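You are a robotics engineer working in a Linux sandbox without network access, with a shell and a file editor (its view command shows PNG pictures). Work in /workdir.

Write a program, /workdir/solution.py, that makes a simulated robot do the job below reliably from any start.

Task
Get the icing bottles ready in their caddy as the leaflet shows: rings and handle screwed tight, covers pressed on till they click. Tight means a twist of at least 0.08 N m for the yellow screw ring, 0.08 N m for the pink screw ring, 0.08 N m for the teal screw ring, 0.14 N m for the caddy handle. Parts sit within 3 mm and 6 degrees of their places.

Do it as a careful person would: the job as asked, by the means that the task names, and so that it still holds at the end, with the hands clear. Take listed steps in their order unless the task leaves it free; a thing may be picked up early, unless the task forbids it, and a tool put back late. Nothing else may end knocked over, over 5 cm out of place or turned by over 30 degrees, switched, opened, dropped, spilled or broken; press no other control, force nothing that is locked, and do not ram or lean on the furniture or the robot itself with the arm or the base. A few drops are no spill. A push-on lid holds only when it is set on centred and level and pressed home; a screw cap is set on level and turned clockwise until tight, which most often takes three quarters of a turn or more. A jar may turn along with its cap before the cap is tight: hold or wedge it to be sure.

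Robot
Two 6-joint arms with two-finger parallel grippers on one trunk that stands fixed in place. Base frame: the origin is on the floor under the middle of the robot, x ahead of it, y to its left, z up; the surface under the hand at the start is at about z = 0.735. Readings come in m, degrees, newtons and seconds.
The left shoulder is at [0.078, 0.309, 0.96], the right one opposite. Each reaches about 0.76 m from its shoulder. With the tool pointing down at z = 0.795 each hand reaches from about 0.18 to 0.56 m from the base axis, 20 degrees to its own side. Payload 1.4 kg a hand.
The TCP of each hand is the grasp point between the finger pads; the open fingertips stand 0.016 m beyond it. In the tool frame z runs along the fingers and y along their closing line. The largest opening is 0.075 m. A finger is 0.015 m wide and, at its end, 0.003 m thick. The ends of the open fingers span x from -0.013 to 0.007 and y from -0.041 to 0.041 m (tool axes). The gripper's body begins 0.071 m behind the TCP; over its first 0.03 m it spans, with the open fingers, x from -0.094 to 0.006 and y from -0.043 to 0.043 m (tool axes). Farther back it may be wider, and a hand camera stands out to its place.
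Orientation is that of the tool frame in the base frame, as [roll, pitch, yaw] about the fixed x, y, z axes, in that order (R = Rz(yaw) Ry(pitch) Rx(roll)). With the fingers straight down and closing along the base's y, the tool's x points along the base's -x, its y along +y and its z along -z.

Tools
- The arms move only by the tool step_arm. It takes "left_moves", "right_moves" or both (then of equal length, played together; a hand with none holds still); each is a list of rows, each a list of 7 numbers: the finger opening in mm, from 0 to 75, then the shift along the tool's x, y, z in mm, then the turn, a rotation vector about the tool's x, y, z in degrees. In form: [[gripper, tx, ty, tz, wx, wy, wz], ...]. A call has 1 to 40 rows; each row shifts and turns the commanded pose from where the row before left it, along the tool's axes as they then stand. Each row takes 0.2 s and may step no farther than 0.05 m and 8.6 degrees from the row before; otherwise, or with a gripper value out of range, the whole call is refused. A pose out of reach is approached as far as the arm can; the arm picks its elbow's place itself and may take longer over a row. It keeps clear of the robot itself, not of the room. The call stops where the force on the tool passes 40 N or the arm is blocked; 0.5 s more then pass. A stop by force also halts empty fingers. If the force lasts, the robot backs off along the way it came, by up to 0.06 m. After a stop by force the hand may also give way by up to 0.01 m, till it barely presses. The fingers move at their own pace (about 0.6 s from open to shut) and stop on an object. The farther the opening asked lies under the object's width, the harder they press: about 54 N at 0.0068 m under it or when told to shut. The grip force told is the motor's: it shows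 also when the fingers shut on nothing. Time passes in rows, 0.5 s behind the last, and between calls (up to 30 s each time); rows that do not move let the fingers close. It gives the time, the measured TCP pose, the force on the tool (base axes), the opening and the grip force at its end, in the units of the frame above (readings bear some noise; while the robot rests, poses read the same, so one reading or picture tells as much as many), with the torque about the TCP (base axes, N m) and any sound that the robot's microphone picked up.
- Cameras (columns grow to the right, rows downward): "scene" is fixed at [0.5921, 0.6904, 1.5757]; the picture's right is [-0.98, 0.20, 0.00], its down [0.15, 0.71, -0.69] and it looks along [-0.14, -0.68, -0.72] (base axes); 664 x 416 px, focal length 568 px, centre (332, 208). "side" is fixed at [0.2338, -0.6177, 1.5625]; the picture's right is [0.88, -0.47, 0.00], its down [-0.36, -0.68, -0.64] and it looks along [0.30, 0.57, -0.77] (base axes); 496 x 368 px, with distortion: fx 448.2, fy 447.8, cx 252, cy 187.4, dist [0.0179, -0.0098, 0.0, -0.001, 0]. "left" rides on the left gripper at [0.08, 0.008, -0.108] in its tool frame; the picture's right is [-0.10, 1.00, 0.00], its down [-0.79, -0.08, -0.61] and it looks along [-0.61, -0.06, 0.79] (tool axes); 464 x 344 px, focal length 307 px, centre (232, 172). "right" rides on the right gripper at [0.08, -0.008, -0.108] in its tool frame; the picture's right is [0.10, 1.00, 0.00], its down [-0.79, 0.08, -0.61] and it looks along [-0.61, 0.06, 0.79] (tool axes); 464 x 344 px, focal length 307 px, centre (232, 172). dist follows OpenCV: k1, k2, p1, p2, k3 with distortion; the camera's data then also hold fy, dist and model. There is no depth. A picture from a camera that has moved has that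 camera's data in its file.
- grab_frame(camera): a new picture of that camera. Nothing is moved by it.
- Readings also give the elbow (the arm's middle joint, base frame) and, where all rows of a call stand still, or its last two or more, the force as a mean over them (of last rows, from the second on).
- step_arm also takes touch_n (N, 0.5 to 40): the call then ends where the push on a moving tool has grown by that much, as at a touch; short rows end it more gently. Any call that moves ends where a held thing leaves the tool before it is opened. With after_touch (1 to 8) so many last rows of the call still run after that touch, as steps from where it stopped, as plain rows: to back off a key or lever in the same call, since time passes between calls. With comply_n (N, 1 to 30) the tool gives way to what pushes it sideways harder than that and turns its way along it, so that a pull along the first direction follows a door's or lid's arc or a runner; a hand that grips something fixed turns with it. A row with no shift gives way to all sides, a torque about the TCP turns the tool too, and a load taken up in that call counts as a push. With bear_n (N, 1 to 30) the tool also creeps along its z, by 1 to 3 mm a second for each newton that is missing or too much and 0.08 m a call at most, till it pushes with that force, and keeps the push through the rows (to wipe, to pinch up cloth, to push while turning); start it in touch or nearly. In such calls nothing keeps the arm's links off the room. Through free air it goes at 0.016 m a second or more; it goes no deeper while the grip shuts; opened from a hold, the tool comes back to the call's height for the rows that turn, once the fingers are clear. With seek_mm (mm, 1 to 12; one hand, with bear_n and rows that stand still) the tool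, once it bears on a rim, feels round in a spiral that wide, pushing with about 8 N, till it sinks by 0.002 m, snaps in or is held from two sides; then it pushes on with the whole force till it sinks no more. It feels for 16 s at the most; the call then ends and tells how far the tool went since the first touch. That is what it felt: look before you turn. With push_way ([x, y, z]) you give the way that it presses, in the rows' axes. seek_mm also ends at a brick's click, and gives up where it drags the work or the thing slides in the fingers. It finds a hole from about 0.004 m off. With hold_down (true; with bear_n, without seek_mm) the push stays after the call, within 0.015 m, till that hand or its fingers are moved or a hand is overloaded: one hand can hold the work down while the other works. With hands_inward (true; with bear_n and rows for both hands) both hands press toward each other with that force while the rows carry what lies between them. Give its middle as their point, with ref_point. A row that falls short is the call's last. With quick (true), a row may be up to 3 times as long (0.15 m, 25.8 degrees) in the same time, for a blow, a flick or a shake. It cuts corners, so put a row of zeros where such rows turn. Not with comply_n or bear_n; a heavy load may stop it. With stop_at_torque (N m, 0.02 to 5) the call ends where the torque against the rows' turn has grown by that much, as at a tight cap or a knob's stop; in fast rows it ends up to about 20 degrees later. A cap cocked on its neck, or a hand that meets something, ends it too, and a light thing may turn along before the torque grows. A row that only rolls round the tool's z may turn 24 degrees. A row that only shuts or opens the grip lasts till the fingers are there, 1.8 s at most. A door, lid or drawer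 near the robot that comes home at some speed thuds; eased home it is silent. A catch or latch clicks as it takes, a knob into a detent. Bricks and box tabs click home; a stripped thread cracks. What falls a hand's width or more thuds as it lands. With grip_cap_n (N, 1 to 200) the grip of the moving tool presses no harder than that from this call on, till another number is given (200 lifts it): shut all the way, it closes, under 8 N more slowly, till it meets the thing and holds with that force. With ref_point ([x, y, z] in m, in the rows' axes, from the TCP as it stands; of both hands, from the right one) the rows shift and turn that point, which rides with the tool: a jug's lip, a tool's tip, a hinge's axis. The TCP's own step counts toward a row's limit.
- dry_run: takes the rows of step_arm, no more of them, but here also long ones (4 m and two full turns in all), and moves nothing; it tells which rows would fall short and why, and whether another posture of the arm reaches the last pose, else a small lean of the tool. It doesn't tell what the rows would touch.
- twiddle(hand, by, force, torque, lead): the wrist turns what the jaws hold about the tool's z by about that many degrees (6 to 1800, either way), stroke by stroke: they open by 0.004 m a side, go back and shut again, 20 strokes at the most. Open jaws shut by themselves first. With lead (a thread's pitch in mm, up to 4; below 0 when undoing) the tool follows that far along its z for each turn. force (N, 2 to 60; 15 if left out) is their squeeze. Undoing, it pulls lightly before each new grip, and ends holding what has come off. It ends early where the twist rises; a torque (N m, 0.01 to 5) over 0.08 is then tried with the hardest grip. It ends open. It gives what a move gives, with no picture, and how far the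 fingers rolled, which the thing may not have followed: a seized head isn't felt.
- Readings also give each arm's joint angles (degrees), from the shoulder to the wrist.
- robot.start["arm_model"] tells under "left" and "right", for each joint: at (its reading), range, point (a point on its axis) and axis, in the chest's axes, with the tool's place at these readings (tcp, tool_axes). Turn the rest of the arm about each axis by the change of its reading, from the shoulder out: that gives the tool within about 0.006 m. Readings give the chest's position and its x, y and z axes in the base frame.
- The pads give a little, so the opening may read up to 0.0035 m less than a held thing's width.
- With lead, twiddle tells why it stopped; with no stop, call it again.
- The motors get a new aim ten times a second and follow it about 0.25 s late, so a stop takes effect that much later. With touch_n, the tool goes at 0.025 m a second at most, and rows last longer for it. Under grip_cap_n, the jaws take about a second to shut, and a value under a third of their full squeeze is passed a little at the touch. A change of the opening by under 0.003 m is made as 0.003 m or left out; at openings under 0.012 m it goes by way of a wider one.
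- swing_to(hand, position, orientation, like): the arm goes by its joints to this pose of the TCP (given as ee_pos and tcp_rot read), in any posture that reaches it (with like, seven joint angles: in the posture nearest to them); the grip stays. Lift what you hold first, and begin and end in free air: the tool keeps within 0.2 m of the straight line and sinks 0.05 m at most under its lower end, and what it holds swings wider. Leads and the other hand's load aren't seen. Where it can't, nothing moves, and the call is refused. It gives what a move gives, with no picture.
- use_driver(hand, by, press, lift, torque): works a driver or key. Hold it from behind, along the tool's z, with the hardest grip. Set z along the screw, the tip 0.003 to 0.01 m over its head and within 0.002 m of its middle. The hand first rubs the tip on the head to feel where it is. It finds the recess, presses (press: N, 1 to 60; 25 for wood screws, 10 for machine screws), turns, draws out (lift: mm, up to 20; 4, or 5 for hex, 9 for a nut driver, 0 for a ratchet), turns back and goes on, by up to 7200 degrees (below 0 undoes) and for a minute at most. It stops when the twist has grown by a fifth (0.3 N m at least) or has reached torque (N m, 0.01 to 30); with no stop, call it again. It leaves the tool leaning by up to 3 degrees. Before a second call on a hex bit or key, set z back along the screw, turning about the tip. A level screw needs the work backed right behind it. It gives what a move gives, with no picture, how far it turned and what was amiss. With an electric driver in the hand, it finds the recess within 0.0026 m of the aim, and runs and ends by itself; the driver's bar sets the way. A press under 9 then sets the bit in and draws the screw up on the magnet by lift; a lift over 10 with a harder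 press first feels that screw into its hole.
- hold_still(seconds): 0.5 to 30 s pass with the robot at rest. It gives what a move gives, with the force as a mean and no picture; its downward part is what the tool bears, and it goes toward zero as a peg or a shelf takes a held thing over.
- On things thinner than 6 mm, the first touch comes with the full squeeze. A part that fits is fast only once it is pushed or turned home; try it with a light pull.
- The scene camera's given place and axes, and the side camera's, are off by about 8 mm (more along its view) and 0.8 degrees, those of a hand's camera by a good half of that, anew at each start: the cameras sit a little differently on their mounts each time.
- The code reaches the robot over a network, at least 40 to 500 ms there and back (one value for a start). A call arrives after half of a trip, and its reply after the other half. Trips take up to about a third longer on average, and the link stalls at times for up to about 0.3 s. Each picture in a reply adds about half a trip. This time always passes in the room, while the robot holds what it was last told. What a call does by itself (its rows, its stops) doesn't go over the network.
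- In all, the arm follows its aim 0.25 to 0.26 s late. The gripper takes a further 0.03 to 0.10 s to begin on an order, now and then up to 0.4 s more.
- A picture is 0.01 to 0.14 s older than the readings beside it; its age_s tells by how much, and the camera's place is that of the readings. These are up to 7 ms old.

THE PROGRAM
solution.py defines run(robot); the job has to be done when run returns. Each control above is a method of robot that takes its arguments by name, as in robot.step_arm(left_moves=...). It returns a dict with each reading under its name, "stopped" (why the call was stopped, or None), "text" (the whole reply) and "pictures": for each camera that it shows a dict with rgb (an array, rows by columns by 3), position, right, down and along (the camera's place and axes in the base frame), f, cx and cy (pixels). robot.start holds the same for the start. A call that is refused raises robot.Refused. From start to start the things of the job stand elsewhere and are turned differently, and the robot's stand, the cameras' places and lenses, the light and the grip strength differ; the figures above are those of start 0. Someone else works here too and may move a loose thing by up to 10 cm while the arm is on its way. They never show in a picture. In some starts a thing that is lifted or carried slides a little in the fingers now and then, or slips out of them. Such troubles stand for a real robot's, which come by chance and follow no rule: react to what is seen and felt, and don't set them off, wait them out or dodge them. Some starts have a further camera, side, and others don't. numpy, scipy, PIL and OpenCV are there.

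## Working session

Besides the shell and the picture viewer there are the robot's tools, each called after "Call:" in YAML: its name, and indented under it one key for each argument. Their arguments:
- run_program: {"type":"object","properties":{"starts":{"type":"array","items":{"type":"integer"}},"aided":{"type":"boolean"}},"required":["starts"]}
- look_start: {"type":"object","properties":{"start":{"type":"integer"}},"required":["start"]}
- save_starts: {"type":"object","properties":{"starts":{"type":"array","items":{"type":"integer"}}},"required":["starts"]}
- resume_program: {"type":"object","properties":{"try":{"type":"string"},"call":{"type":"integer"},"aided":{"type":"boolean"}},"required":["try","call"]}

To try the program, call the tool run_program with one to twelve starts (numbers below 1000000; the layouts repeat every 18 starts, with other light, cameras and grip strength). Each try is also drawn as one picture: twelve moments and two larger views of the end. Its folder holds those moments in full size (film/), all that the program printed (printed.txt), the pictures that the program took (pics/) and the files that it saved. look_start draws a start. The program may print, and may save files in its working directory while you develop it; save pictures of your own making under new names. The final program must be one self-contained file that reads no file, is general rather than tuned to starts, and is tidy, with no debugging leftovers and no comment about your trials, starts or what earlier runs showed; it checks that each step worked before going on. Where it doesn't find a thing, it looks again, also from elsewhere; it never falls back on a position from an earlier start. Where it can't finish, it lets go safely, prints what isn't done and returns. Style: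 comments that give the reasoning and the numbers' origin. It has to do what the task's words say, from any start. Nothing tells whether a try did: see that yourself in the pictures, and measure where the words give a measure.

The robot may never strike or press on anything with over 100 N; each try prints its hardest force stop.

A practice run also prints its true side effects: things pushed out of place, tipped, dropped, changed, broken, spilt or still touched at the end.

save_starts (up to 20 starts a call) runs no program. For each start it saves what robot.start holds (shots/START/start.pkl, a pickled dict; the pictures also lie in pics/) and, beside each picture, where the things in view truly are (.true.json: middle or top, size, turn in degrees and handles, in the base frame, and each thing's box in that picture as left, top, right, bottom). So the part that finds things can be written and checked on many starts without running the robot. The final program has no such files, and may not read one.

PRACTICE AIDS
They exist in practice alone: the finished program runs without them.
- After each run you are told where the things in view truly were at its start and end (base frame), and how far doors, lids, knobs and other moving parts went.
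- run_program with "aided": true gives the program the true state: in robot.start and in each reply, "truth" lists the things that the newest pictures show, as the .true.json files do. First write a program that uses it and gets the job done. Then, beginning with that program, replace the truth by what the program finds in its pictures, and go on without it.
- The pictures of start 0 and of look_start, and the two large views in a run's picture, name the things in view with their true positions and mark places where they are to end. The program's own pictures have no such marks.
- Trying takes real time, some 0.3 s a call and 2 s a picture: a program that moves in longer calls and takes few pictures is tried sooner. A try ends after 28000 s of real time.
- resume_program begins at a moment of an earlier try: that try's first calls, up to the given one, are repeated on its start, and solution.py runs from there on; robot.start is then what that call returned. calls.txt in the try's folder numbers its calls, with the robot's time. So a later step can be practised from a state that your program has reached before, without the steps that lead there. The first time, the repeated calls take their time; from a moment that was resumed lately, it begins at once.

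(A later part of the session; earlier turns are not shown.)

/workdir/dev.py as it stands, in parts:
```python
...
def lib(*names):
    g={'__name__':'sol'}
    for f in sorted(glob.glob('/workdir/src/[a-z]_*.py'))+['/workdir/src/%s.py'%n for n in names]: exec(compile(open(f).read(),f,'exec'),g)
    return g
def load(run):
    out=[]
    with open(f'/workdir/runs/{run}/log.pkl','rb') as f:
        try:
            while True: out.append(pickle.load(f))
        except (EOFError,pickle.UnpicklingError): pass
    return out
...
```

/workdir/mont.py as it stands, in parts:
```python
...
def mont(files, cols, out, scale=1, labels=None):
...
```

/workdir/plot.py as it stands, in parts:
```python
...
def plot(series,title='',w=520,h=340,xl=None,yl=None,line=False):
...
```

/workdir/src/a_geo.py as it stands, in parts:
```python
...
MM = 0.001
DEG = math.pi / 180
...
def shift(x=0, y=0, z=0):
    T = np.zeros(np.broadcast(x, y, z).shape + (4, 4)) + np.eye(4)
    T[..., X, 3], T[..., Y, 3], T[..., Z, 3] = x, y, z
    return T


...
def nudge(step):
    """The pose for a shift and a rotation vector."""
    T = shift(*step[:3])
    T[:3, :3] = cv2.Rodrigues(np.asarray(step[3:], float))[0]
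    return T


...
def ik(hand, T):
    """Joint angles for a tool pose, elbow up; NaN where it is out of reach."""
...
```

```bash
cd /workdir; cat src/b_vis.py src/d_room.py
```

```text
# ---------------------------------------------------------------- shapes, frames and fitting them to pictures

class Piece:
    """A bit of a part (corners in mm): a convex solid, a flat rim that faces one way, or an open line.

    look tells what lies inside its outline: "any", "dark" (darker than outside), a colour, or None if it only hides.
    """

    def __init__(self, corners, look, facing=None, line=False):
        self.corners, self.look, self.facing, self.line = np.asarray(corners, float) * MM, look, facing, line
        self.middle = self.corners.mean(0)
        self.radius = norm(self.corners - self.middle).max()
        solid = facing is None and not line
        self.planes = np.unique(ConvexHull(self.corners).equations.round(5), axis=0) if solid else None


def lathe(profile, n=32, at=(0, 0)):
    angles = np.arange(n) * 2 * math.pi / n
    return [(at[0] + r * math.cos(a), at[1] + r * math.sin(a), z) for r, z in profile for a in angles]


def octagons(profile, at=(0, 0)):
    return [(at[0] + sx * a, at[1] + sy * b, z) for half, cut, z in profile for sx in (-1, 1) for sy in (-1, 1)
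            for a, b in ((half, half - cut), (half - cut, half))]


class Frame:
    """A pose relative to a parent, and how far it may be off."""

    def __init__(self, local, parent=None, shape=(), mm=0, deg=0):
        self.local, self.parent, self.shape = local, parent, shape
        self.expect(mm, deg)

    def expect(self, mm=0, deg=0):
        """Let fits move the frame by about so much, along and about its own axes, from where it is now."""
        self.prior = self.local
        self.sigma = np.r_[np.broadcast_to(mm, 3) * MM, np.broadcast_to(deg, 3) * DEG]

    @property
    def T(self):
        return self.local if self.parent is None else self.parent.T @ self.local

    def unknowns(self):
        """What can move this frame, each with the motion (shift at the origin, turn) that its six numbers give."""
        found = self.parent.unknowns() if self.parent else []
        if self.sigma.any():
            T = self.T
            R = T[:3, :3]
            found.append((self, np.block([[R, np.cross(T[:3, 3], R.T).T], [np.zeros((3, 3)), R]])))
        return found

    def offset(self):
        return step_of(inv(self.prior) @ self.local)

    def correct(self, step):
        self.local = self.local @ nudge(step)


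class JointErrors:
    """How far one arm's joints truly stand from their readings."""

    def __init__(self, hand):
        self.hand, self.value, self.sigma = hand, np.zeros(6), np.zeros(6)

    def offset(self):
        return self.value

    def correct(self, step):
        self.value = self.value + step


class Posture:
    """The tool's pose at given joint readings; it can be a frame's parent."""

    def __init__(self, errors, q):
        self.errors, self.q, self.known = errors, q, None

    @property
    def T(self):
        if self.known is not self.errors.value:
            self.known = self.errors.value
            self.tool = fk(self.errors.hand, self.q + self.known)
        return self.tool

    def unknowns(self):
        e = self.errors
        return [(e, joint_twists(e.hand, self.q + e.value))] if e.sigma.any() else []


class Picture:
    def __init__(self, data, frame, hiders=(), gain=(1, 1, 1)):
        self.frame, self.hiders, self.gain = frame, list(hiders), np.float32(gain)
        self.f = data["f"]
        self.centre = np.array([data["cx"], data["cy"]]) - 0.5
        self.rgb = cv2.GaussianBlur(np.asarray(data["rgb"], np.uint8), (0, 0), 0.6)
        self.size = np.array(self.rgb.shape[1::-1])

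    @property
    def eye(self):
        return self.frame.T[:3, 3]

    def project(self, points):
        Q = apply(inv(self.frame.T), points)
        return Q[..., :2] / np.maximum(Q[..., 2:], MM) * self.f + self.centre, Q[..., 2]

    def ray(self, uv):
        xy = (np.asarray(uv, float) - self.centre) / self.f
        return np.concatenate([xy, np.ones(xy.shape[:-1] + (1,))], -1) @ self.frame.T[:3, :3].T

    def on_level(self, uv, z):
        way = self.ray(uv)
        return self.eye + way * ((z - self.eye[Z]) / way[..., Z:])

    def sample(self, uv):
        return pick(self.rgb, uv) * self.gain


def pick(image, uv):
    uv = uv.astype(np.float32)
    return cv2.remap(image, uv[..., 0], uv[..., 1], cv2.INTER_LINEAR, borderMode=cv2.BORDER_REPLICATE).astype(np.float32)


def hidden_by(piece, eye, points, grow):
    """Which of the sight lines from the eye to the points (in the piece's frame) pass through the piece."""
    length = norm(points - eye)
    way = (points - eye) / length[:, None]
    along = np.clip(way @ (piece.middle - eye), 0, length)
    near = norm(eye + way * along[:, None] - piece.middle) < piece.radius + grow
    hidden = np.zeros(len(points), bool)
    if near.any():
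        normals = piece.planes[:, :3]
        slope = way[near] @ normals.T
        cut = (grow - normals @ eye - piece.planes[:, 3]) / np.where(np.abs(slope) < 1e-9, 1e-9, slope)
        enter = np.where(slope < 0, cut, 0).max(1).clip(0)
        leave = np.where(slope >= 0, cut, np.inf).min(1)
        hidden[near] = enter < np.minimum(leave, length[near] - MM - 3 * max(grow, 0))
    return hidden


def in_sight(pic, points, others):
    """Which points lie in the picture with none of the other bodies before them."""
    uv, depth = pic.project(points)
    keep = (depth > 0.01) & (uv > 3).all(1) & (uv < pic.size - 4).all(1)
    camera = pic.eye
    for other in others:
        into = inv(other.T)
        eye = apply(into, camera)
        for piece in other.shape:
            if piece.planes is not None and keep.any():
                keep[keep] = ~hidden_by(piece, eye, apply(into, points[keep]), 1.2 * MM)
    return keep


def outline(pic, body, others=(), spacing=2.0):
    """Visible outline points of a body in its own frame, their outward normals in the picture, their piece numbers."""
    T = body.T
    eye = apply(inv(T), pic.eye)
    P, N, K = [np.zeros((0, 3))], [np.zeros((0, 2))], [np.zeros(0, int)]
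    for k, piece in enumerate(body.shape):
        if piece.look is None or piece.facing is not None and unit(eye - piece.middle) @ piece.facing < 0.15:
            continue
        uv, depth = pic.project(apply(T, piece.corners))
        if depth.min() < 0.01 or (uv.max(0) < 0).any() or (uv.min(0) > pic.size).any():
            continue
        if piece.line:
            a = np.arange(len(uv) - 1)
            b = a + 1
        else:
            a = cv2.convexHull(uv.astype(np.float32), returnPoints=False).ravel()
            b = np.roll(a, -1)
        edge = uv[b] - uv[a]
        length = norm(edge) + 1e-9
        run = np.r_[0, np.cumsum(length)]
        s = np.arange(spacing / 2, run[-1], max(spacing, run[-1] / 160))
        i = np.searchsorted(run, s) - 1
        t = ((s - run[i]) / length[i])[:, None]
        t = t * depth[a[i], None] / (t * depth[a[i], None] + (1 - t) * depth[b[i], None])
        points = piece.corners[a[i]] * (1 - t) + piece.corners[b[i]] * t
        seen = np.ones(len(s), bool)
        # A rim lies in its body's surface, so it is tested a little above that.
        probe = points if piece.facing is None else points + piece.facing * 1.5 * MM
        for own in body.shape:
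            if own is not piece and own.planes is not None and not piece.line:
                seen &= ~hidden_by(own, eye, probe, -0.1 * MM)
        P.append(points[seen])
        N.append((np.column_stack([edge[i, 1], -edge[i, 0]]) / length[i, None])[seen])
        K.append(np.full(seen.sum(), k))
    P, N, K = np.vstack(P), np.vstack(N), np.concatenate(K)
    keep = in_sight(pic, apply(T, P), [other for other in list(others) + pic.hiders if other is not body])
    return P[keep], N[keep], K[keep]


def edges_near(pic, body, uv, N, K, reach):
    """Along each outline normal, in half pixels: where the picture has edges, and how much each is like the part's."""
    s = np.arange(-reach - 2.5, reach + 2.6, 0.5)
    line = uv[:, None] + N[:, None] * s[None, :, None]
    across = np.column_stack([N[:, 1], -N[:, 0]])[:, None]
    colour = sum(pic.sample(line + across * k) for k in (-1, 0, 1)) / 3
    change = (colour[:, 2:] - colour[:, :-2])[:, 4:-4]
    slope = norm(change)
    contrast = slope / (colour.mean(2)[:, 5:-5] + 40)
    # Wood grain and noise stay under a contrast of about 0.07.
    weight = contrast ** 2 / (contrast ** 2 + 0.07 ** 2) * (0.7 + 0.5 * np.minimum(contrast, 0.6))
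    looks = np.array([piece.look for piece in body.shape])[K]
    for look in set(looks):
        rows = looks == look
        if look == "dark":
            weight[rows] *= change[rows].sum(2) > 0
        elif look != "any":
            like = likeness(colour[rows], look)
            weight[rows] *= 0.1 + 0.9 * np.clip(like[:, :-10] - 0.8 * like[:, 10:], 0, 1)
    before, here, after = slope[:, :-2], slope[:, 1:-1], slope[:, 2:]
    fraction = np.clip(0.5 * (before - after) / np.minimum(before - 2 * here + after, -1e-9), -1, 1)
    return s[6:-6] + 0.5 * fraction, ((here >= before) & (here > after)) * weight[:, 1:-1]


def fit(pairs, others=(), reaches=(10, 6, 3, 2)):
    """Move all uncertain frames until each (picture, body) outline lies on the picture's edges.

    Edges are looked for within each reach (pixels) in turn. Returns for each pair how well each point is borne out, 0 to 1.
    """
    index = {}
    for pic, body in pairs:
        for unknown, _ in pic.frame.unknowns() + body.unknowns():
            index.setdefault(unknown, 6 * len(index))
    sigma = np.concatenate([np.zeros(0)] + [unknown.sigma for unknown in index])
    support = [np.zeros(0)] * len(pairs)
    for reach in reaches:
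        seen = []
        for i, (pic, body) in enumerate(pairs):
            P, N, K = outline(pic, body, others)
            support[i] = np.zeros(0)
            if len(P) >= 3:
                uv = pic.project(apply(body.T, P))[0]
                seen.append((i, P, N, uv) + edges_near(pic, body, uv, N, K, reach + 1))
        for width in np.maximum(reach * np.array([0.6, 0.4, 0.3]), 0.6):
            H, pulls = np.eye(len(sigma)), np.zeros(len(sigma))
            for i, P, N, first_uv, at, score in seen:
                pic, body = pairs[i]
                points = apply(body.T, P)
                uv, depth = pic.project(points)
                miss = at - ((uv - first_uv) * N).sum(1)[:, None]
                like = score / (1 + (miss / width) ** 2) ** 2
                best = np.arange(len(like)), like.argmax(1)
                support[i] = like[best]
                rate = np.column_stack([N, -(N * (uv - pic.centre)).sum(1) / pic.f]) * (pic.f / depth)[:, None]
                rate = rate @ pic.frame.T[:3, :3].T
                rate = np.hstack([rate, np.cross(points, rate)])
                moves = np.zeros((6, len(sigma)))
                for sign, frame in ((1, body), (-1, pic.frame)):
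                    for unknown, twists in frame.unknowns():
                        moves[:, index[unknown]:index[unknown] + 6] += sign * twists
                moves *= sigma
                # Neighbouring points share their errors, so four of them count as one.
                weight = support[i] / (4 * max(0.6, width / 2) ** 2)
                H += moves.T @ (rate.T @ (rate * weight[:, None])) @ moves
                pulls += moves.T @ (rate.T @ (weight * miss[best]))
            if index:
                off = np.concatenate([unknown.offset() for unknown in index]) / np.where(sigma > 0, sigma, np.inf)
                step = np.linalg.solve(H, pulls - off) * sigma
                for unknown, k in index.items():
                    unknown.correct(step[k:k + 6])
    return support


# ---------------------------------------------------------------- keeping clear of things

FAR = 0.05


def gap_to_posts(balls, posts):
    """The least gap, up to FAR, between each set of balls and the posts.

    A post is a prism on the table over a line with a margin round it: (x0, y0, x1, y1, margin, z of its top).
    """
    x, y, z, radius = balls.reshape(-1, 4).T
    gap = np.full(len(x), FAR)
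    for x0, y0, x1, y1, margin, top in posts:
        ex, ey = x1 - x0, y1 - y0
        span = margin + radius + FAR
        near = np.nonzero((z - radius < top + FAR) & (np.abs(x - x0 - ex / 2) < span + abs(ex) / 2)
                          & (np.abs(y - y0 - ey / 2) < span + abs(ey) / 2))[0]
        dx, dy, above = x[near] - x0, y[near] - y0, z[near] - top
        t = np.clip((dx * ex + dy * ey) / (ex * ex + ey * ey + 1e-12), 0, 1)
        beside = np.hypot(dx - t * ex, dy - t * ey) - margin
        distance = np.where((beside > 0) & (above > 0), np.hypot(beside, above), np.maximum(beside, above))
        gap[near] = np.minimum(gap[near], distance - radius[near])
    return gap.reshape(balls.shape[:-1]).min(-1)


def height(balls):
    return (balls[..., Z] - balls[..., 3]).min(-1) - TABLE_Z


# The robot's own stand: the slab that carries the arms, and the post behind its middle.
STAND = [(0.07, -0.36, 0.07, 0.36, 0.1, 0.89), (0, -0.05, 0, 0.05, 0.1, 2.0)]


def clearance(hand, q, opening, posts, load=None):
    """For each posture the least gap between the arm, with its load, and the posts or the table.

    The fingertips may come close to the table: that only counts if they are within 1.5 mm of it.
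    """
    T = fk(hand, q)
    bulk, fingers = arm_balls(hand, q), carried(T, finger_balls(opening))
    if load is not None:
        bulk = np.concatenate([bulk, carried(T, load)], -2)
    gap = np.minimum(gap_to_posts(np.concatenate([bulk, fingers], -2), list(posts) + STAND), height(bulk) + 4 * MM)
    return np.where(height(fingers) < 1.5 * MM, -FAR, gap)


def gap_between(balls, fixed):
    gap = np.full(balls.shape[:-2], np.inf)
    for ball in fixed:
        gap = np.minimum(gap, (norm(balls[..., :3] - ball[:3]) - balls[..., 3]).min(-1) - ball[3])
    return gap


def between(a, b):
    return np.linspace(a, b, math.ceil(np.abs(b - a).max() / (2 * DEG)) + 2)


def raised(hand, q, level):
    """The postures that lift the tool straight up to a level, drawn in toward the shoulder where reach runs out."""
    T, path = fk(hand, q), [q]
    need = min(joint_room(q), 4 * DEG) - DEG
    inward = unit((BASE[hand] - T[:3, 3]) * (1, 1, 0)) * np.arange(0, 0.03, 0.002)[:, None]
    count = math.ceil((level - T[Z, 3]) / 0.01)
    for rise in [(level - T[Z, 3]) / max(count, 1)] * count:
        options = shift(inward[:, X], inward[:, Y], rise) @ T
        postures = ik(hand, options)
        good = np.nonzero(joint_room(postures) >= need)[0]
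        if not len(good):
            break
        T = options[good[0]]
        path.append(postures[good[0]])
```

```bash
cd /workdir; cat src/spy.py src/exp3.py src/exp4.py dev.py; cat fake.py plot.py mont.py truths.py
```

```text
import pickle as _pk, traceback as _tb, time as _time, os as _os
class Spy:
    """development only: logs every call"""
    def __init__(s,robot):
        s._r=robot; s.start=robot.start; s.Refused=robot.Refused; s._f=open('log.pkl','wb'); s.n=0; s._put('start',{},robot.start)
    def _put(s,name,k,r):
        r=dict(r); r['cpu']=_time.process_time(); r['n']=s.n
        if 'pictures' in r: r['pictures']={c:{a:b for a,b in d.items() if a!='rgb'} for c,d in r['pictures'].items()}
        _pk.dump((name,k,r),s._f); s._f.flush()
    def note(s,tag,data=None): _pk.dump(('note',tag,data),s._f)
    def __getattr__(s,name):
        f=getattr(s._r,name)
        def call(**k):
            try: r=f(**k)
            except s.Refused as e:
                _pk.dump(('refused',name,(k,str(e))),s._f); raise
            s.n+=1; s._put(name,k,r); return r
        return call
def likeness(c,look): return np.ones(c.shape[:-1])
HOME={h:ik(h,shift(0.27,-0.42*SIDE[h],1.02)@leaning(-SIDE[h]*0.5,0)) for h in BASE}
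def views(hand,target,posts,opening,row,dists,other):
    az,ze,d=grid(np.arange(0,360,15)*DEG,np.arange(-10,86,8)*DEG,dists)
    M=camera_mount(hand); ray=M[:3,:3]@unit([0,(row-172)/307,1]); off=math.atan2(-ray[0],ray[2])
    R=leaning(az,ze-off); T=R.copy(); T[:,:3,3]=target-apply(R,ray)*d[:,None]-apply(R,M[:3,3])
    q=ik(hand,T); ok=joint_room(q)>5*DEG
    q,az,ze,d,T=q[ok],az[ok],ze[ok],d[ok],T[ok]
    ok=(clearance(hand,q,opening,posts)>0.045)&(gap_between(arm_balls(hand,q),other)>0.08)
    return q[ok],az[ok],ze[ok],d[ok],T[ok]
def travel(a,goal,posts,need=0.04):
    top=max(a.T[2,3],fk(a.hand,goal)[2,3])
    for level in [0]+list(top+np.arange(0,0.25,0.04)):
        up,down=raised(a.hand,a.q,level),raised(a.hand,goal,level)
        mid=between(up[-1],down[-1])
        if clearance(a.hand,mid,a.opening,posts).min()>=need: break
    else: print('no route'); return False
    rows=np.vstack([paced(a.hand,leg) for leg in (up,mid,down[::-1]) if len(leg)>1])
    a.drive(rows); a.robot.note('travel',(a.hand,goal,a.command,a.read,a.way,a.q))
    return True
def main(robot):
    tr=robot.start['truth']; rng=np.random.default_rng(int(abs(robot.start['left_ee_pos'][0])*1e4))
    A={h:Arm(robot,h) for h in BASE}
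    for h,a in A.items():
        a.set_fingers(0.075); robot.note('first',(h,a.command,a.read))
        a.swing(HOME[h]); robot.note('swing',(h,a.command,a.read,a.reply['text']))
    cad=[np.array(t['centre']) for t in tr if t['name']=='bottle caddy'][0]
    blind=[(0.5,-1,0.5,1,0.4,0.88),(0.95,-1,0.95,1,0.25,1.1),(0.2,-0.68,0.6,-0.68,0.2,0.94)]
    for h,a in A.items():
        o=A['left' if h=='right' else 'right']; other=arm_balls(o.hand,o.q); s=-SIDE[h]
        robot.note('snap',('mount',h)); a.snap()
        a.set_fingers(0.0)
        ys=(0.36,0.1) if h=='left' else (-0.38,-0.13)
        for x,y in [(0.3,ys[0]),(0.47,ys[0]),(0.66,ys[0]),(0.66,ys[1]),(0.47,ys[1]),(0.3,ys[1])]:
            q,az,ze,d,T=views(h,np.array([x,y,TABLE_Z]),blind,0,125,np.arange(0.26,0.56,0.02),other)
            if not len(q): print('no view',h,x,y); continue
            cost=d/np.cos(ze)**0.7+0.02*np.abs(q-a.q).max(1)
            k=cost.argmin(); travel(a,q[k],blind); robot.note('snap',('survey',h,a.posture.q,a.width)); a.snap()
        q,az,ze,d,T=views(h,cad,blind,0,100,np.arange(0.24,0.45,0.03),other)
        chosen=[]
        for i in range(7):
            cost=d*3-(np.min([np.abs(q-c).sum(1) for c in chosen],0) if chosen else -ze*2)*0.7+np.maximum(ze-55*DEG,0)*4
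            chosen.append(q[cost.argmin()])
        while chosen:
            c=chosen.pop(int(np.argmin([np.abs(c-a.q).max() for c in chosen])))
            travel(a,c,blind); robot.note('snap',('caddy',h,a.posture.q,a.width)); a.snap()
        # servo trials
        for i in range(7):
            for _ in range(1000):
                p=np.array([rng.uniform(0.3,0.62),s*rng.uniform(-0.05,0.35),0.935]); rad=bearing(p-BASE[h])
                T=shift(*p)@leaning(rad+rng.uniform(-0.8,0.8),rng.uniform(0,60)*DEG); q=ik(h,T); q2=ik(h,shift(0,0,0.05)@T)
                if min(joint_room(q),joint_room(q2))>5*DEG and clearance(h,q,0,blind)>0.03: break
            travel(a,q2,blind)
            for dz in (30,20,13,8,4,2,0):
                G=shift(*(rng.normal(size=2)*MM*(1 if 4<=dz<=20 else 0)),dz*MM)@T
                if 4<=dz<=20: T=shift(0,0,-dz*MM)@G
                r0,lag0=a.read,a.lag.copy(); a.drive(paced(h,a.line(G)),learn=True)
                robot.note('servo',(h,a.joints_for(G),a.command,a.read,a.way,a.q,r0,lag0,G[:3,3]-a.T[:3,3],dz))
            a.set_fingers(0.0); robot.note('creep',(h,a.read))
        # press trial at the freest spot
        posts=[(*t['centre'][:2],*t['centre'][:2],0.085 if 'handle' in t['name'] or 'brush' in t['name'] else t['size'][0]*0.7,t['foot_top_z'][1]) for t in tr]+blind[1:]
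        bx=[t['centre'] for t in tr if 'brush' in t['name']][0]
        for lean in (10,40):
            x,y,hd=grid(np.arange(bx[0]-0.08,bx[0]+0.28,0.02),np.arange(bx[1]-0.62,bx[1]+0.04,0.02),[-0.5,0,0.5])
            T=shift(x,y,TABLE_Z+0.025)@leaning(bearing(np.column_stack([x,y])-BASE[h][:2])+hd,lean*DEG); q=ik(h,T); ok=(joint_room(q)>8*DEG)&(s*y>-0.05); T,q=T[ok],q[ok]
            if not len(q): continue
            wide=[(*p[:4],p[4]+0.03,p[5]+0.02) for p in posts]
            c=gap_to_posts(np.concatenate([arm_balls(h,q),carried(T,finger_balls(0))],-2),wide); k=c.argmax()
            if c[k]<0.005: print('no spot',h,lean,c[k]); continue
            T=T[k]
            if not travel(a,ik(h,shift(0,0,0.05)@T),wide,0.02): continue
            for dz in range(30,-60,-6):
                G=shift(0,0,dz*MM)@T; a.drive(paced(h,a.line(G)),learn=dz>=24)
                robot.note('down',(h,dz,a.command,a.read,a.way,a.T[:3,3],a.reply[h+'_contact_force'],a.reply[h+'_wrist_torque']))
                if a.T[2,3]-G[2,3]>0.007: break
            q0=a.joints_for(shift(0,0,-0.003)@a.T); p0=a.T[:3,3]
            for F in (0,4,8,12,16,20,25,12,0):
                a.drive([q0],push=joint_torques(h,q0,p0,-UP*F))
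                robot.note('press',(h,F,a.command,a.read,a.way,a.T[:3,3],a.reply[h+'_contact_force'],a.reply[h+'_wrist_torque'],a.reply['stopped']))
                if abs(a.reply[h+'_contact_force'][2])>28 or a.reply['stopped']: break
            a.drive(paced(h,a.line(shift(0,0,0.06)@T)))
        travel(a,HOME[h],wide,0.02)
def run(robot):
    try: main(Spy(robot))
    except Exception: _tb.print_exc()
def main(robot):
    h='right'; a=Arm(robot,h)
    T=shift(0.5,-0.1,0.96)@leaning(0.7,35*DEG); q=ik(h,T)
    a.drive(paced(h,between(a.q,q))); q=a.read
    v=np.radians([0.8,1.0,2.0,-2.0,0,0]); way=np.sign(v); B=way*np.radians([0.4,1.3,1.0,1.4,0,0])
    prof={'1row':[1],'2row':[.5,1],'4row':[.25,.5,.75,1],'8row':list(np.arange(1,9)/8),'ease':[.4,.75,.92,1]}
    for name,p in prof.items():
        for freeze in (0,1):
            for i in range(6):
                rows=[q-v*0.5-B*0.5,q-v-B,q-v-B,q-v+B*0.7]+[q-v+v*k+B for k in p]+([q+B*0.3]*2 if freeze else [q+B]*2)
                a.take_in(a.send(rows)); robot.note('land',(name,freeze,a.read,np.array(a.reply[h+'_ee_pos'])))
    for j in (0,1,2,3):
        for s in (1,-1):
            A=BAND[j]*0.7
            for i in range(18):
                e=np.eye(6)[j]*s; r=a.read; p=np.array(a.reply[h+'_ee_pos']); mid=r+BAND_MIDDLE
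                a.take_in(a.send([mid-e*BAND[j]*0.5,mid+e*A,mid-e*BAND[j]*0.5,mid]))
                J=joint_twists(h,r); u=J[:3,j]+np.cross(J[3:,j],p); d=(np.array(a.reply[h+'_ee_pos'])-p)@u/(u@u)*s
                robot.note('pulse',(j,s,A,d))
                A+=(0.12*DEG if d<0.25*DEG else -0.25*DEG)*(0.5 if j==0 else 1)
def run(robot):
    try: main(Spy(robot))
    except Exception: _tb.print_exc()
import pickle,sys,json,glob,os
os.environ.setdefault('OMP_NUM_THREADS','1')
import numpy as np, cv2
from PIL import Image
from mont import mont
np.set_printoptions(precision=3,suppress=True,linewidth=170)
def lib(*names):
    g={'__name__':'sol'}
    for f in sorted(glob.glob('/workdir/src/[a-z]_*.py'))+['/workdir/src/%s.py'%n for n in names]: exec(compile(open(f).read(),f,'exec'),g)
    return g
def load(run):
    out=[]
    with open(f'/workdir/runs/{run}/log.pkl','rb') as f:
        try:
            while True: out.append(pickle.load(f))
        except (EOFError,pickle.UnpicklingError): pass
    return out
def with_rgb(run,r):
    r=dict(r); r['pictures']={c:dict(d,rgb=np.array(Image.open('/workdir/runs/%s/pics/%03d_%s.png'%(run,r['n'],c)).convert('RGB'))) for c,d in r.get('pictures',{}).items()}
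    return r
def runs(n): return sorted((os.path.basename(p) for p in glob.glob('/workdir/runs/%03d_*'%n)),key=lambda s:int(s.split('start')[1]))
def overlay(G,pic,bodies,others=(),box=None,out=640,flip=True,gamma=1.0,focus=None,pad=24):
    pts=[];foc=[]
    for b in bodies:
        P,N,K=G['outline'](pic,b,others)
        if len(P):
            pts.append(pic.project(G['apply'](b.T,P))[0])
            if focus is None or b in focus: foc.append(pts[-1])
    pts=np.vstack(pts) if pts else np.zeros((0,2))
    if box=='auto' and foc:
        foc=np.vstack(foc); lo,hi=foc.min(0),foc.max(0); m=(lo+hi)/2; w=max(hi-lo)+pad; box=(m[0]-w/2,m[1]-w/2,w,w)
    if box is None or box=='auto': box=(0,0,*pic.size)
    s=out/box[2]
    M=np.array([[s,0,-box[0]*s],[0,s,-box[1]*s]])
    im=cv2.warpAffine(np.ascontiguousarray((255*(pic.rgb/255.)**gamma).astype('uint8')),M,(out,int(box[3]*s)),flags=cv2.INTER_CUBIC)
    for p in pts:
        q=(p-box[:2])*s
        if np.abs(q).max()<5000: cv2.circle(im,(int(q[0]*16),int(q[1]*16)),12,(255,0,0),-1,cv2.LINE_AA,4)
    return np.ascontiguousarray(im[::-1,::-1]) if flip else im
"""a crude stand-in for the robot, to catch coding errors"""
from dev import *
class Fake:
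    class Refused(Exception): pass
    def __init__(s,G,start):
        s.G=G; s.start=pickle.load(open(f'/workdir/shots/{start}/start.pkl','rb')); s.start['truth']=json.load(open(f'/workdir/shots/{start}/pics/000_scene.true.json'))['things']
        s.r=dict(s.start); s.cmd={}; s.t=0; s.n=0
        for h in('left','right'):
            T=G['shift'](*s.r[h+'_ee_pos']); T[:3,:3]=G['Rotation'].from_euler('xyz',s.r[h+'_tcp_rot'],degrees=True).as_matrix(); s.cmd[h]=T
        s.q={h:G['ik'](h,T) for h,T in s.cmd.items()}
    def note(s,*a): pass
    def upd(s,h):
        G=s.G; c=G['ik'](h,s.cmd[h])-G['BAND_MIDDLE']; assert np.isfinite(c).all()
        s.q[h]=np.clip(s.q[h],c-G['BAND']*1.05,c+G['BAND']*1.05); T=G['fk'](h,s.q[h]); s.r[h+'_ee_pos']=T[:3,3]; s.r[h+'_tcp_rot']=G['Rotation'].from_matrix(T[:3,:3]).as_euler('xyz',degrees=True)
    def step_arm(s,**k):
        s.n+=1
        for h in s.cmd:
            for row in k.get(h+'_moves',[]):
                row=np.array(row); assert np.linalg.norm(row[1:4])<=50 and np.linalg.norm(row[4:])<=8.6,row
                s.cmd[h]=s.cmd[h]@s.G['nudge'](np.r_[row[1:4]/1000,np.radians(row[4:])]); s.upd(h); s.r[h+'_width']=row[0]/1000; s.t+=0.2
        s.t+=0.7; return dict(s.r)
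    def swing_to(s,hand,position,orientation,like=None):
        T=s.G['shift'](*position); T[:3,:3]=s.G['Rotation'].from_euler('xyz',orientation,degrees=True).as_matrix(); s.cmd[hand]=T; s.upd(hand); return dict(s.r)
    def grab_frame(s,camera): return dict(s.start)
if __name__=='__main__':
    G=lib('spy','exp3'); import time
    for st in (0,7,13):
        t=time.time(); f=Fake(G,st); G['main'](f); print(f.n,f.t,time.time()-t)
import numpy as np, cv2
COL=[(220,0,0),(0,0,220),(0,150,0),(200,120,0),(160,0,160),(0,160,160),(90,90,90)]
def plot(series,title='',w=520,h=340,xl=None,yl=None,line=False):
    im=np.full((h,w,3),255,np.uint8); P=np.vstack([np.column_stack(s) for s in series if len(s[0])]).astype(float)
    xl=xl or (np.nanmin(P[:,0]),np.nanmax(P[:,0])+1e-9); yl=yl or (np.nanmin(P[:,1]),np.nanmax(P[:,1])+1e-9)
    f=lambda x,y:(int(45+(x-xl[0])/(xl[1]-xl[0])*(w-55)),int(h-22-(y-yl[0])/(yl[1]-yl[0])*(h-42)))
    def ticks(l):
        s=10**np.floor(np.log10((l[1]-l[0])/4)); s*=[m for m in (1,2,5,10) if (l[1]-l[0])/(s*m)<9][0]; return np.arange(np.ceil(l[0]/s),l[1]/s)*s
    for x in ticks(xl): cv2.line(im,f(x,yl[0]),f(x,yl[1]),(220,220,220)); cv2.putText(im,'%g'%x,(f(x,0)[0]-10,h-6),0,0.38,(0,0,0))
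    for y in ticks(yl): cv2.line(im,f(xl[0],y),f(xl[1],y),(220,220,220)); cv2.putText(im,'%g'%y,(2,f(0,y)[1]+4),0,0.38,(0,0,0))
    for k,(x,y) in enumerate(series):
        pts=[f(a,b) for a,b in zip(x,y) if np.isfinite(a+b)]
        for p in pts: cv2.circle(im,p,2,COL[k%7],-1)
        if line and pts: cv2.polylines(im,[np.array(pts)],False,COL[k%7])
    cv2.putText(im,title,(60,14),0,0.45,(0,0,0)); return im
import sys, numpy as np
from PIL import Image, ImageDraw
def mont(files, cols, out, scale=1, labels=None):
    ims=[Image.open(f).convert('RGB') if isinstance(f,str) else Image.fromarray(f) for f in files]
    ims=[im.resize((int(im.width*scale),int(im.height*scale)),Image.LANCZOS) for im in ims]
    w=max(i.width for i in ims); h=max(i.height for i in ims)
    rows=(len(ims)+cols-1)//cols
    M=Image.new('RGB',(w*cols,h*rows))
    for k,im in enumerate(ims):
        d=ImageDraw.Draw(im)
        lab=labels[k] if labels else (files[k][-30:] if isinstance(files[k],str) else str(k))
        d.text((3,3),lab,fill=(255,0,0))
        M.paste(im,((k%cols)*w,(k//cols)*h))
    M.save(out)
if __name__=='__main__':
    mont(sys.argv[4:],int(sys.argv[2]),sys.argv[1],float(sys.argv[3]))
import json,glob,pickle,numpy as np
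def truth(s):
    out={}
    for f in sorted(glob.glob(f'shots/{s}/pics/*.true.json')):
        for t in json.load(open(f))['things']:
            out[(t['name'],tuple(t['centre']))]=t
    return list(out.values())
if __name__=='__main__':
  for s in range(18):
    print('---',s)
    T=truth(s)
    print(' | '.join('%s %.3f %.3f y%d%s'%(t['name'].replace(' icing bottle','B').replace(' screw ring','R').replace('piping nozzle','N').replace('nozzle cover','C').replace('bottle caddy','caddy').replace('caddy handle','H').replace('nozzle brush','brush'),t['centre'][0],t['centre'][1],t['yaw'],(' t%d'%t['tilt'] if t['tilt'] else '')) for t in sorted(T,key=lambda t:t['name'].split()[-1]+t['name'])), 'z',T[0]['foot_top_z'])
```

```bash
cd /workdir; cat > a6.py <<'E'
from dev import *
G=lib(); globals().update({k:v for k,v in G.items() if not k.startswith('__')})
def pose(r,h):
    T=shift(*r[h+'_ee_pos']); T[:3,:3]=Rotation.from_euler('xyz',r[h+'_tcp_rot'],degrees=True).as_matrix(); return T
for run in ('009_start0','009_start5'):
    L=load(run); h='right'
    st=L[0][2]
    rules={'plain':lambda T,r:T@nudge(np.r_[r[:3]*MM,r[3:]*DEG]),
      'turnfirst':lambda T,r:T@nudge(np.r_[0,0,0,r[3:]*DEG])@shift(*r[:3]*MM),
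      'round1':lambda T,r:T@nudge(np.r_[r[:3].round(1)*MM,r[3:].round(1)*DEG]),
      'round2':lambda T,r:T@nudge(np.r_[r[:3].round(2)*MM,r[3:].round(2)*DEG])}
    C={k:pose(st,h) for k in rules}
    n=0
    for name,k,r in L[1:]:
        if name!='step_arm': continue
        n+=1
        for row in k[h+'_moves']:
            for kk,f in rules.items(): C[kk]=f(C[kk],np.array(row[1:]))
        if n%12==1: print(run,n,'  '.join('%s %s'%(kk,((C[kk][:3,3]-pose(r,h)[:3,3])/MM).round(1)) for kk in rules))
print(L[5][1], L[5][2]['text'])
E
python3 a6.py; sed -n 1,8p runs/009_start5/calls.txt | cut -c1-600
```

```text
009_start0 1 plain [ 9.3  1.8 -0.1]  turnfirst [ 7.6 17.9 17.6]  round1 [ 9.4  1.8 -0.2]  round2 [ 9.3  1.8 -0.1]
009_start0 13 plain [ -1.5   3.6 -10.2]  turnfirst [-31.1  10.    5.6]  round1 [-0.5  3.4 -9.4]  round2 [ -1.6   3.5 -10.2]
009_start0 25 plain [-1.8  4.2 -8.6]  turnfirst [-56.4   1.8   5.1]  round1 [-0.1  4.2 -7. ]  round2 [-1.9  4.  -8.7]
009_start0 37 plain [-0.3  4.2 -5.9]  turnfirst [-78.4  -6.3   5.6]  round1 [ 0.5  3.3 -4.3]  round2 [-0.4  3.9 -5.9]
009_start0 49 plain [ -1.8   1.5 -11.3]  turnfirst [-102.6  -16.8   -1.9]  round1 [ 0.2  2.1 -6.6]  round2 [ -2.    1.  -11.3]
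009_start0 61 plain [-0.4  1.7 -9.1]  turnfirst [-125.2  -25.    -1.9]  round1 [ 1.8  2.3 -3.5]  round2 [-0.6  1.1 -9. ]
009_start0 73 plain [ 0.3 -1.7 -0.1]  turnfirst [-127.4  -29.7    7.3]  round1 [-3.  -2.5  6.5]  round2 [-0.3 -1.8  0.1]
009_start0 85 plain [-1.1 -0.9 -2. ]  turnfirst [-132.6  -30.6    5.6]  round1 [-10.6  -3.2   5.8]  round2 [-2.1 -0.3 -2. ]
009_start0 97 plain [  0.9  -0.4 -14.5]  turnfirst [-139.   -34.2   -6.9]  round1 [-22.3  -8.1  -6.4]  round2 [ -1.1   1.7 -14.5]
009_start5 1 plain [ 7.4 10.7  1.1]  turnfirst [-13.   23.5  20.4]  round1 [ 7.5 10.6  1.1]  round2 [ 7.5 10.7  1.1]
009_start5 13 plain [ 2.4  3.2 -7.5]  turnfirst [-45.9   6.3  10.3]  round1 [ 1.3  2.2 -7.7]  round2 [ 2.5  3.1 -7.5]
009_start5 25 plain [ 3.3  4.  -5.7]  turnfirst [-69.9  -1.8  10. ]  round1 [ 0.9  2.4 -6.5]  round2 [ 3.5  3.8 -5.8]
009_start5 37 plain [ 5.6  3.9 -3.5]  turnfirst [-91.  -10.1  10.1]  round1 [ 1.6  1.8 -4.2]  round2 [ 5.8  3.7 -3.6]
009_start5 49 plain [ 2.3  5.4 -5.6]  turnfirst [-116.8  -16.5    5.9]  round1 [ 0.2  1.4 -4.7]  round2 [ 2.5  5.1 -5.7]
009_start5 61 plain [ 2.6  7.6 -6.7]  turnfirst [-140.4  -22.8    2.7]  round1 [ 1.2  1.7 -5.6]  round2 [ 2.9  7.1 -6.9]
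009_start5 73 plain [3.  1.3 5.8]  turnfirst [-143.1  -30.2   15.4]  round1 [ 5.6 -6.3  5.9]  round2 [3.4 0.7 5.7]
009_start5 85 plain [1.8 2.  4. ]  turnfirst [-147.7  -31.    13.6]  round1 [ 7.6 -7.2  3.7]  round2 [2.3 1.4 3.7]
009_start5 97 plain [1.6 1.9 3.7]  turnfirst [-149.2  -31.7   13.4]  round1 [11.  -7.6  2.7]  round2 [2.1 1.2 3.6]
009_start5 109 plain [2.7 2.  4.2]  turnfirst [-156.1  -34.1   14.9]  round1 [14.7 -9.7  2.4]  round2 [3.2 1.2 4.2]
009_start5 121 plain [1.1 1.1 1.7]  turnfirst [-165.1  -37.    13.8]  round1 [ 15.9 -11.4  -0.3]  round2 [1.5 0.3 1.7]
009_start5 133 plain [1.2 0.4 0.5]  turnfirst [-183.   -42.4   16. ]  round1 [ 16.3 -11.5  -1.8]  round2 [ 1.5 -0.3  0.6]
009_start5 145 plain [2.9 0.7 3.1]  turnfirst [-184.6  -42.9   22.4]  round1 [ 19.1 -12.3   0.3]  round2 [3.2 0.1 3.1]
009_start5 157 plain [2.2 1.2 2.8]  turnfirst [-189.5  -43.4   27.3]  round1 [ 19.6 -13.   -0.6]  round2 [2.5 0.5 2.8]
009_start5 169 plain [1.3 1.8 1.9]  turnfirst [-204.8  -46.    44.4]  round1 [ 20.3 -12.4  -1.6]  round2 [1.5 1.1 1.9]
009_start5 181 plain [1.9 0.4 2.4]  turnfirst [-205.5  -47.6   56.3]  round1 [ 21.8 -13.2  -1.4]  round2 [ 2.  -0.2  2.5]
009_start5 193 plain [1.1 0.8 2. ]  turnfirst [-207.8  -47.5   71.2]  round1 [ 21.9 -12.7  -1.9]  round2 [1.2 0.1 2.1]
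009_start5 205 plain [-0.   1.2  2.1]  turnfirst [-210.7  -47.4   82.7]  round1 [ 22.  -11.8  -1.3]  round2 [-0.1  0.4  2.5]
1 4.1 s step_arm
2 6.2 s step_arm
3 8.3 s step_arm
4 10.5 s step_arm
5 12.6 s step_arm
6 14.7 s step_arm
7 16.9 s step_arm
8 19.0 s step_armTraceback (most recent call last):
  File "/workdir/a6.py", line 20, in <module>
    print(L[5][1], L[5][2]['text'])
                   ~~~~~~~^^^^^^^^
TypeError: tuple indices must be integers or slices, not str
```

```bash
cd /workdir; cat > a6.py <<'E'
from dev import *
from plot import plot
G=lib(); globals().update({k:v for k,v in G.items() if not k.startswith('__')})
def pose(r,h):
    T=shift(*r[h+'_ee_pos']); T[:3,:3]=Rotation.from_euler('xyz',r[h+'_tcp_rot'],degrees=True).as_matrix(); return T
ims=[]
for run in ('009_start0','009_start5','008_start0'):
    L=load(run); 
    h='right' if 'right_moves' in [x for x in L if x[0]=='step_arm'][3][1] else 'left'
    st=L[0][2]; C=pose(st,h); D=[];Q=[]
    for name,k,r in L[1:]:
        if name=='swing_to' and k['hand']==h:
            C=shift(*k['position']); C[:3,:3]=Rotation.from_euler('xyz',k['orientation'],degrees=True).as_matrix()
        if name!='step_arm' or h+'_moves' not in k: continue
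        for row in k[h+'_moves']:
            row=np.array(row[1:]); C=C@nudge(np.r_[row[:3]*MM,row[3:]*DEG])
        q=ik(h,pose(r,h)); D.append((ik(h,C)-q)/DEG); Q.append(q/DEG)
    D=np.array(D);Q=np.array(Q); n=np.arange(len(D))
    ims+=[plot([(n,D[:,j]) for j in range(6)],run+' cmd-read (r,b,g,o,p,c)',line=True),plot([(n,Q[:,j]-Q[2,j]) for j in range(6)],'read',line=True)]
    print([x for x in L if x[0]=='step_arm'][70][2]['text'][:900])
mont(ims,2,'tmp/p.png',labels=['']*6)
E
python3 a6.py
```

```text
time_s: 169.9
left_ee_pos: [0.2807, 0.4342, 0.9992]
left_tcp_rot: [179.6, -1.2, -179.1]
left_contact_force: [0.1, 0.3, -0.5]
left_wrist_torque: [0.01, 0.01, -0.03]
left_width: 0.0751
left_grip_force: 0.0
left_joint angles: [-26.5, 6.3, 0.0, 93.7, 80.8, 90.9, -25.6]
left_elbow: [0.104, 0.322, 1.222]
right_ee_pos: [0.5179, -0.0905, 1.0103]
right_tcp_rot: [-177.4, 40.9, -137.7]
right_contact_force: [-1.5, -1.7, -1.6]
right_wrist_torque: [0.02, -0.04, 0.01]
right_width: 0.0751
right_grip_force: 0.1
right_joint angles: [22.5, 24.9, 0.0, 73.9, 41.4, 79.7, -15.1]
right_elbow: [0.181, -0.2497, 1.2001]
right joints allow a turn about the tool's z of: [130.0, -100.0]
chest position: [-0.0001, -0.0, 0.9598]
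chest axes: [[1.0, 0.0, 0.0], [0.0, 1.0, 0.0], [0.0, 0.0, 1.0]]
time_s: 181.9
left_ee_pos: [0.3013, 0.1415, 0.9584]
left_tcp_rot: [-178.7, -0.2, 179.7]
left_contact_force: [0.8, 0.6, 0.1]
left_wrist_torque: [0.01, 0.02, -0.01]
left_width: 0.075
left_grip_force: 0.1
left_joint angles: [28.5, 11.6, 0.0, 96.7, 71.3, 88.8, 28.2]
left_elbow: [0.1241, 0.2651, 1.2189]
right_ee_pos: [0.4837, -0.1146, 0.9461]
right_tcp_rot: [178.9, 32.8, -141.6]
right_contact_force: [3.3, 1.1, 0.5]
right_wrist_torque: [0.01, 0.0, 0.0]
right_width: 0.075
right_grip_force: 0.0
right_joint angles: [21.3, 23.1, 0.0, 87.5, 38.1, 79.8, -14.5]
right_elbow: [0.175, -0.255, 1.2029]
right joints allow a turn about the tool's z of: [130.0, -100.0]
chest position: [-0.0, -0.0, 0.9599]
chest axes: [[1.0, 0.0, 0.0], [0.0, 1.0, 0.0], [0.0, 0.0, 1.0]]
time_s: 61.9
left_ee_pos: [0.2808, 0.4342, 0.9992]
left_tcp_rot: [179.6, -1.2, -179.1]
left_contact_force: [-0.2, -0.4, -0.2]
left_wrist_torque: [0.02, 0.01, 0.01]
left_width: 0.0751
left_grip_force: 0.1
left_joint angles: [-26.5, 6.3, 0.0, 93.7, 80.8, 90.9, -25.6]
left_elbow: [0.104, 0.322, 1.222]
right_ee_pos: [0.4985, -0.0997, 0.9592]
right_tcp_rot: [-179.8, 35.6, -139.6]
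right_contact_force: [1.0, -0.1, -0.3]
right_wrist_torque: [-0.03, 0.04, -0.02]
right_width: 0.0751
right_grip_force: 0.0
right_joint angles: [22.4, 24.7, 0.0, 83.3, 37.7, 79.8, -14.8]
right_elbow: [0.181, -0.2501, 1.1999]
right joints allow a turn about the tool's z of: [130.0, -100.0]
chest position: [-0.0001, -0.0, 0.9598]
chest axes: [[1.0, 0.0, 0.0], [0.0, 1.0, 0.0], [0.0, 0.0, 1.0]]
```

View /workdir/tmp/p.png

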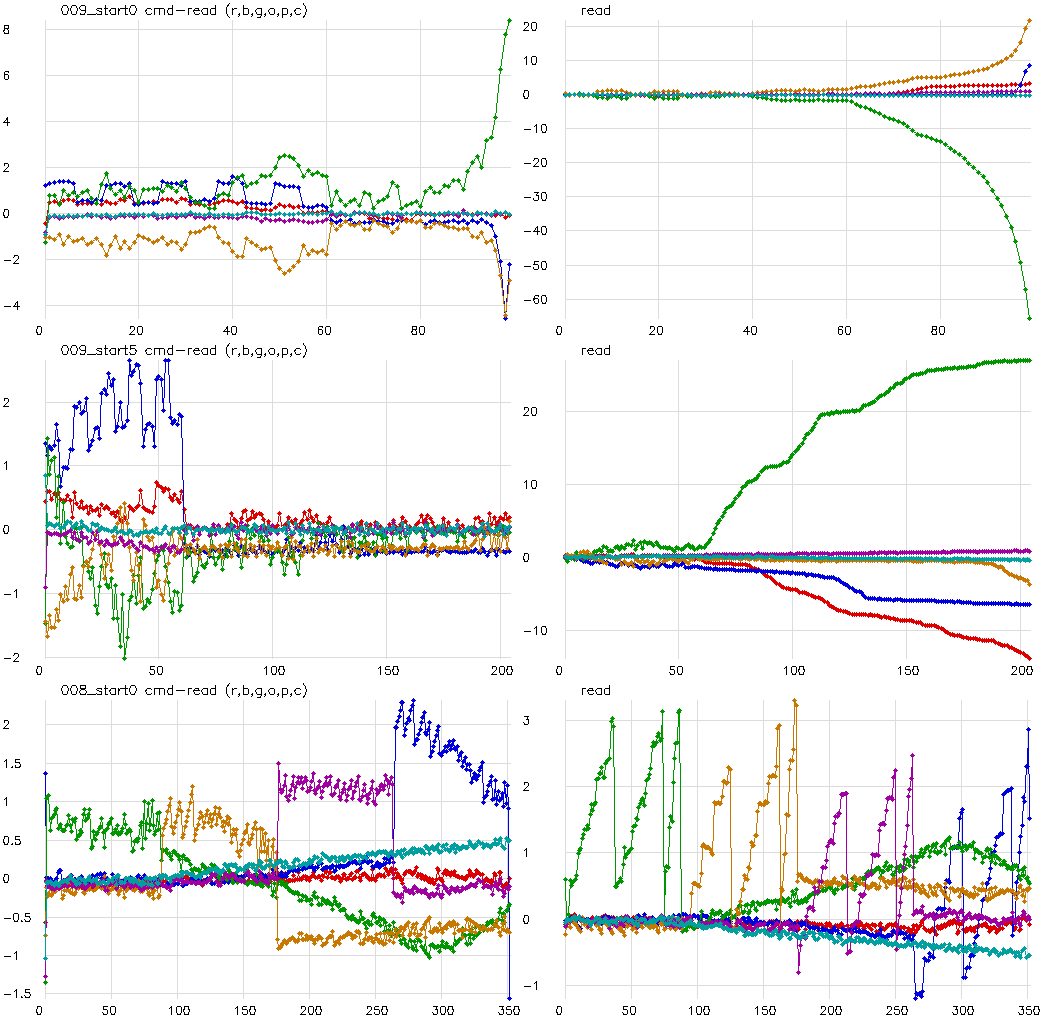

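```bash
cd /workdir; cat > a6.py <<'E'
from dev import *
from plot import plot
G=lib(); globals().update({k:v for k,v in G.items() if not k.startswith('__')})
def pose(r,h):
    T=shift(*r[h+'_ee_pos']); T[:3,:3]=Rotation.from_euler('xyz',r[h+'_tcp_rot'],degrees=True).as_matrix(); return T
def lags(L,h,f):
    st=L[0][2]; C=pose(st,h); D=[]
    for name,k,r in L[1:]:
        if name!='step_arm' or h+'_moves' not in k: continue
        C=f(C,np.array(k[h+'_moves'])[:,1:])
        q=ik(h,pose(r,h)); D.append((ik(h,C)-q)/DEG)
    return np.array(D)
def mk(t,w):
    def f(C,rows):
        for r in rows: C=C@nudge(np.r_[r[:3].round(t)*MM,r[3:].round(w)*DEG])
        return C
    return f
LL={run:load(run) for run in ('009_start0','009_start5','008_start0')}
for t in (9,2,1):
  for w in (9,3,2,1):
    out=[]
    for run,L in LL.items():
        D=lags(L,'right',mk(t,w)); out.append(np.sqrt(np.nanmean(D[:97 if run=='009_start0' else None]**2,0)).round(2))
    print(t,w,*out)
L=LL['008_start0']
for x in [x for x in L if x[0]=='step_arm'][20:24]: print(np.array(x[1]['right_moves']))
E
python3 a6.py; ls runs/009_start5; cat runs/009_start5/printed.txt | head
```

```text
9 9 [0.36 0.83 1.37 1.2  0.18 0.11] [0.26 1.04 0.56 0.48 0.14 0.08] [0.07 0.83 0.57 0.62 0.6  0.26]
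9 3 [0.36 0.83 1.47 1.27 0.21 0.11] [0.26 1.04 0.59 0.44 0.16 0.09] [0.07 0.87 0.63 0.57 0.59 0.2 ]
9 2 [0.48 0.83 1.56 1.31 0.56 0.22] [0.43 1.09 0.53 0.86 0.75 0.41] [0.1  1.26 1.41 0.94 0.61 0.29]
9 1 [ 0.36  5.36 10.7   9.31  1.71  1.75] [1.39 1.75 1.93 1.81 2.68 7.2 ] [1.57 2.86 4.68 4.49 4.62 0.99]
2 9 [0.36 0.82 1.45 1.21 0.19 0.11] [0.24 1.03 0.54 0.5  0.14 0.09] [0.08 0.91 0.64 0.62 0.59 0.22]
2 3 [0.36 0.82 1.54 1.28 0.23 0.11] [0.24 1.04 0.57 0.45 0.17 0.08] [0.08 0.95 0.7  0.56 0.58 0.16]
2 2 [0.45 0.83 1.63 1.32 0.54 0.25] [0.39 1.09 0.52 0.88 0.73 0.37] [0.08 1.35 1.48 0.91 0.59 0.33]
2 1 [ 0.39  5.43 10.76  9.31  1.74  1.78] [1.44 1.76 1.93 1.83 2.7  7.24] [1.51 2.94 4.73 4.46 4.59 1.03]
1 9 [0.31 1.01 1.01 0.95 0.2  0.13] [0.56 0.89 0.38 0.55 0.3  0.58] [0.07 0.66 1.12 1.17 0.58 0.24]
1 3 [0.31 0.97 0.93 0.92 0.23 0.13] [0.56 0.88 0.36 0.53 0.33 0.54] [0.07 0.66 1.02 1.08 0.58 0.18]
1 2 [0.44 0.93 0.86 0.9  0.56 0.24] [0.4  1.06 0.66 0.86 0.52 0.23] [0.07 0.78 0.48 0.65 0.59 0.31]
1 1 [0.35 5.02 9.35 8.28 1.73 1.75] [1.96 1.66 2.1  1.72 2.9  7.74] [1.54 2.24 3.45 3.94 4.61 1.01]
[[75.     0.478  0.092  0.186 -0.018  0.067  0.012]]
[[75.     0.478  0.092  0.186 -0.018  0.067  0.012]]
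[[75.     0.478  0.092  0.186 -0.018  0.067  0.012]]
[[75.     0.478  0.092  0.186 -0.018  0.067  0.012]]
calls.txt
film
film.png
log.pkl
pics
printed.txt
solution.py
```

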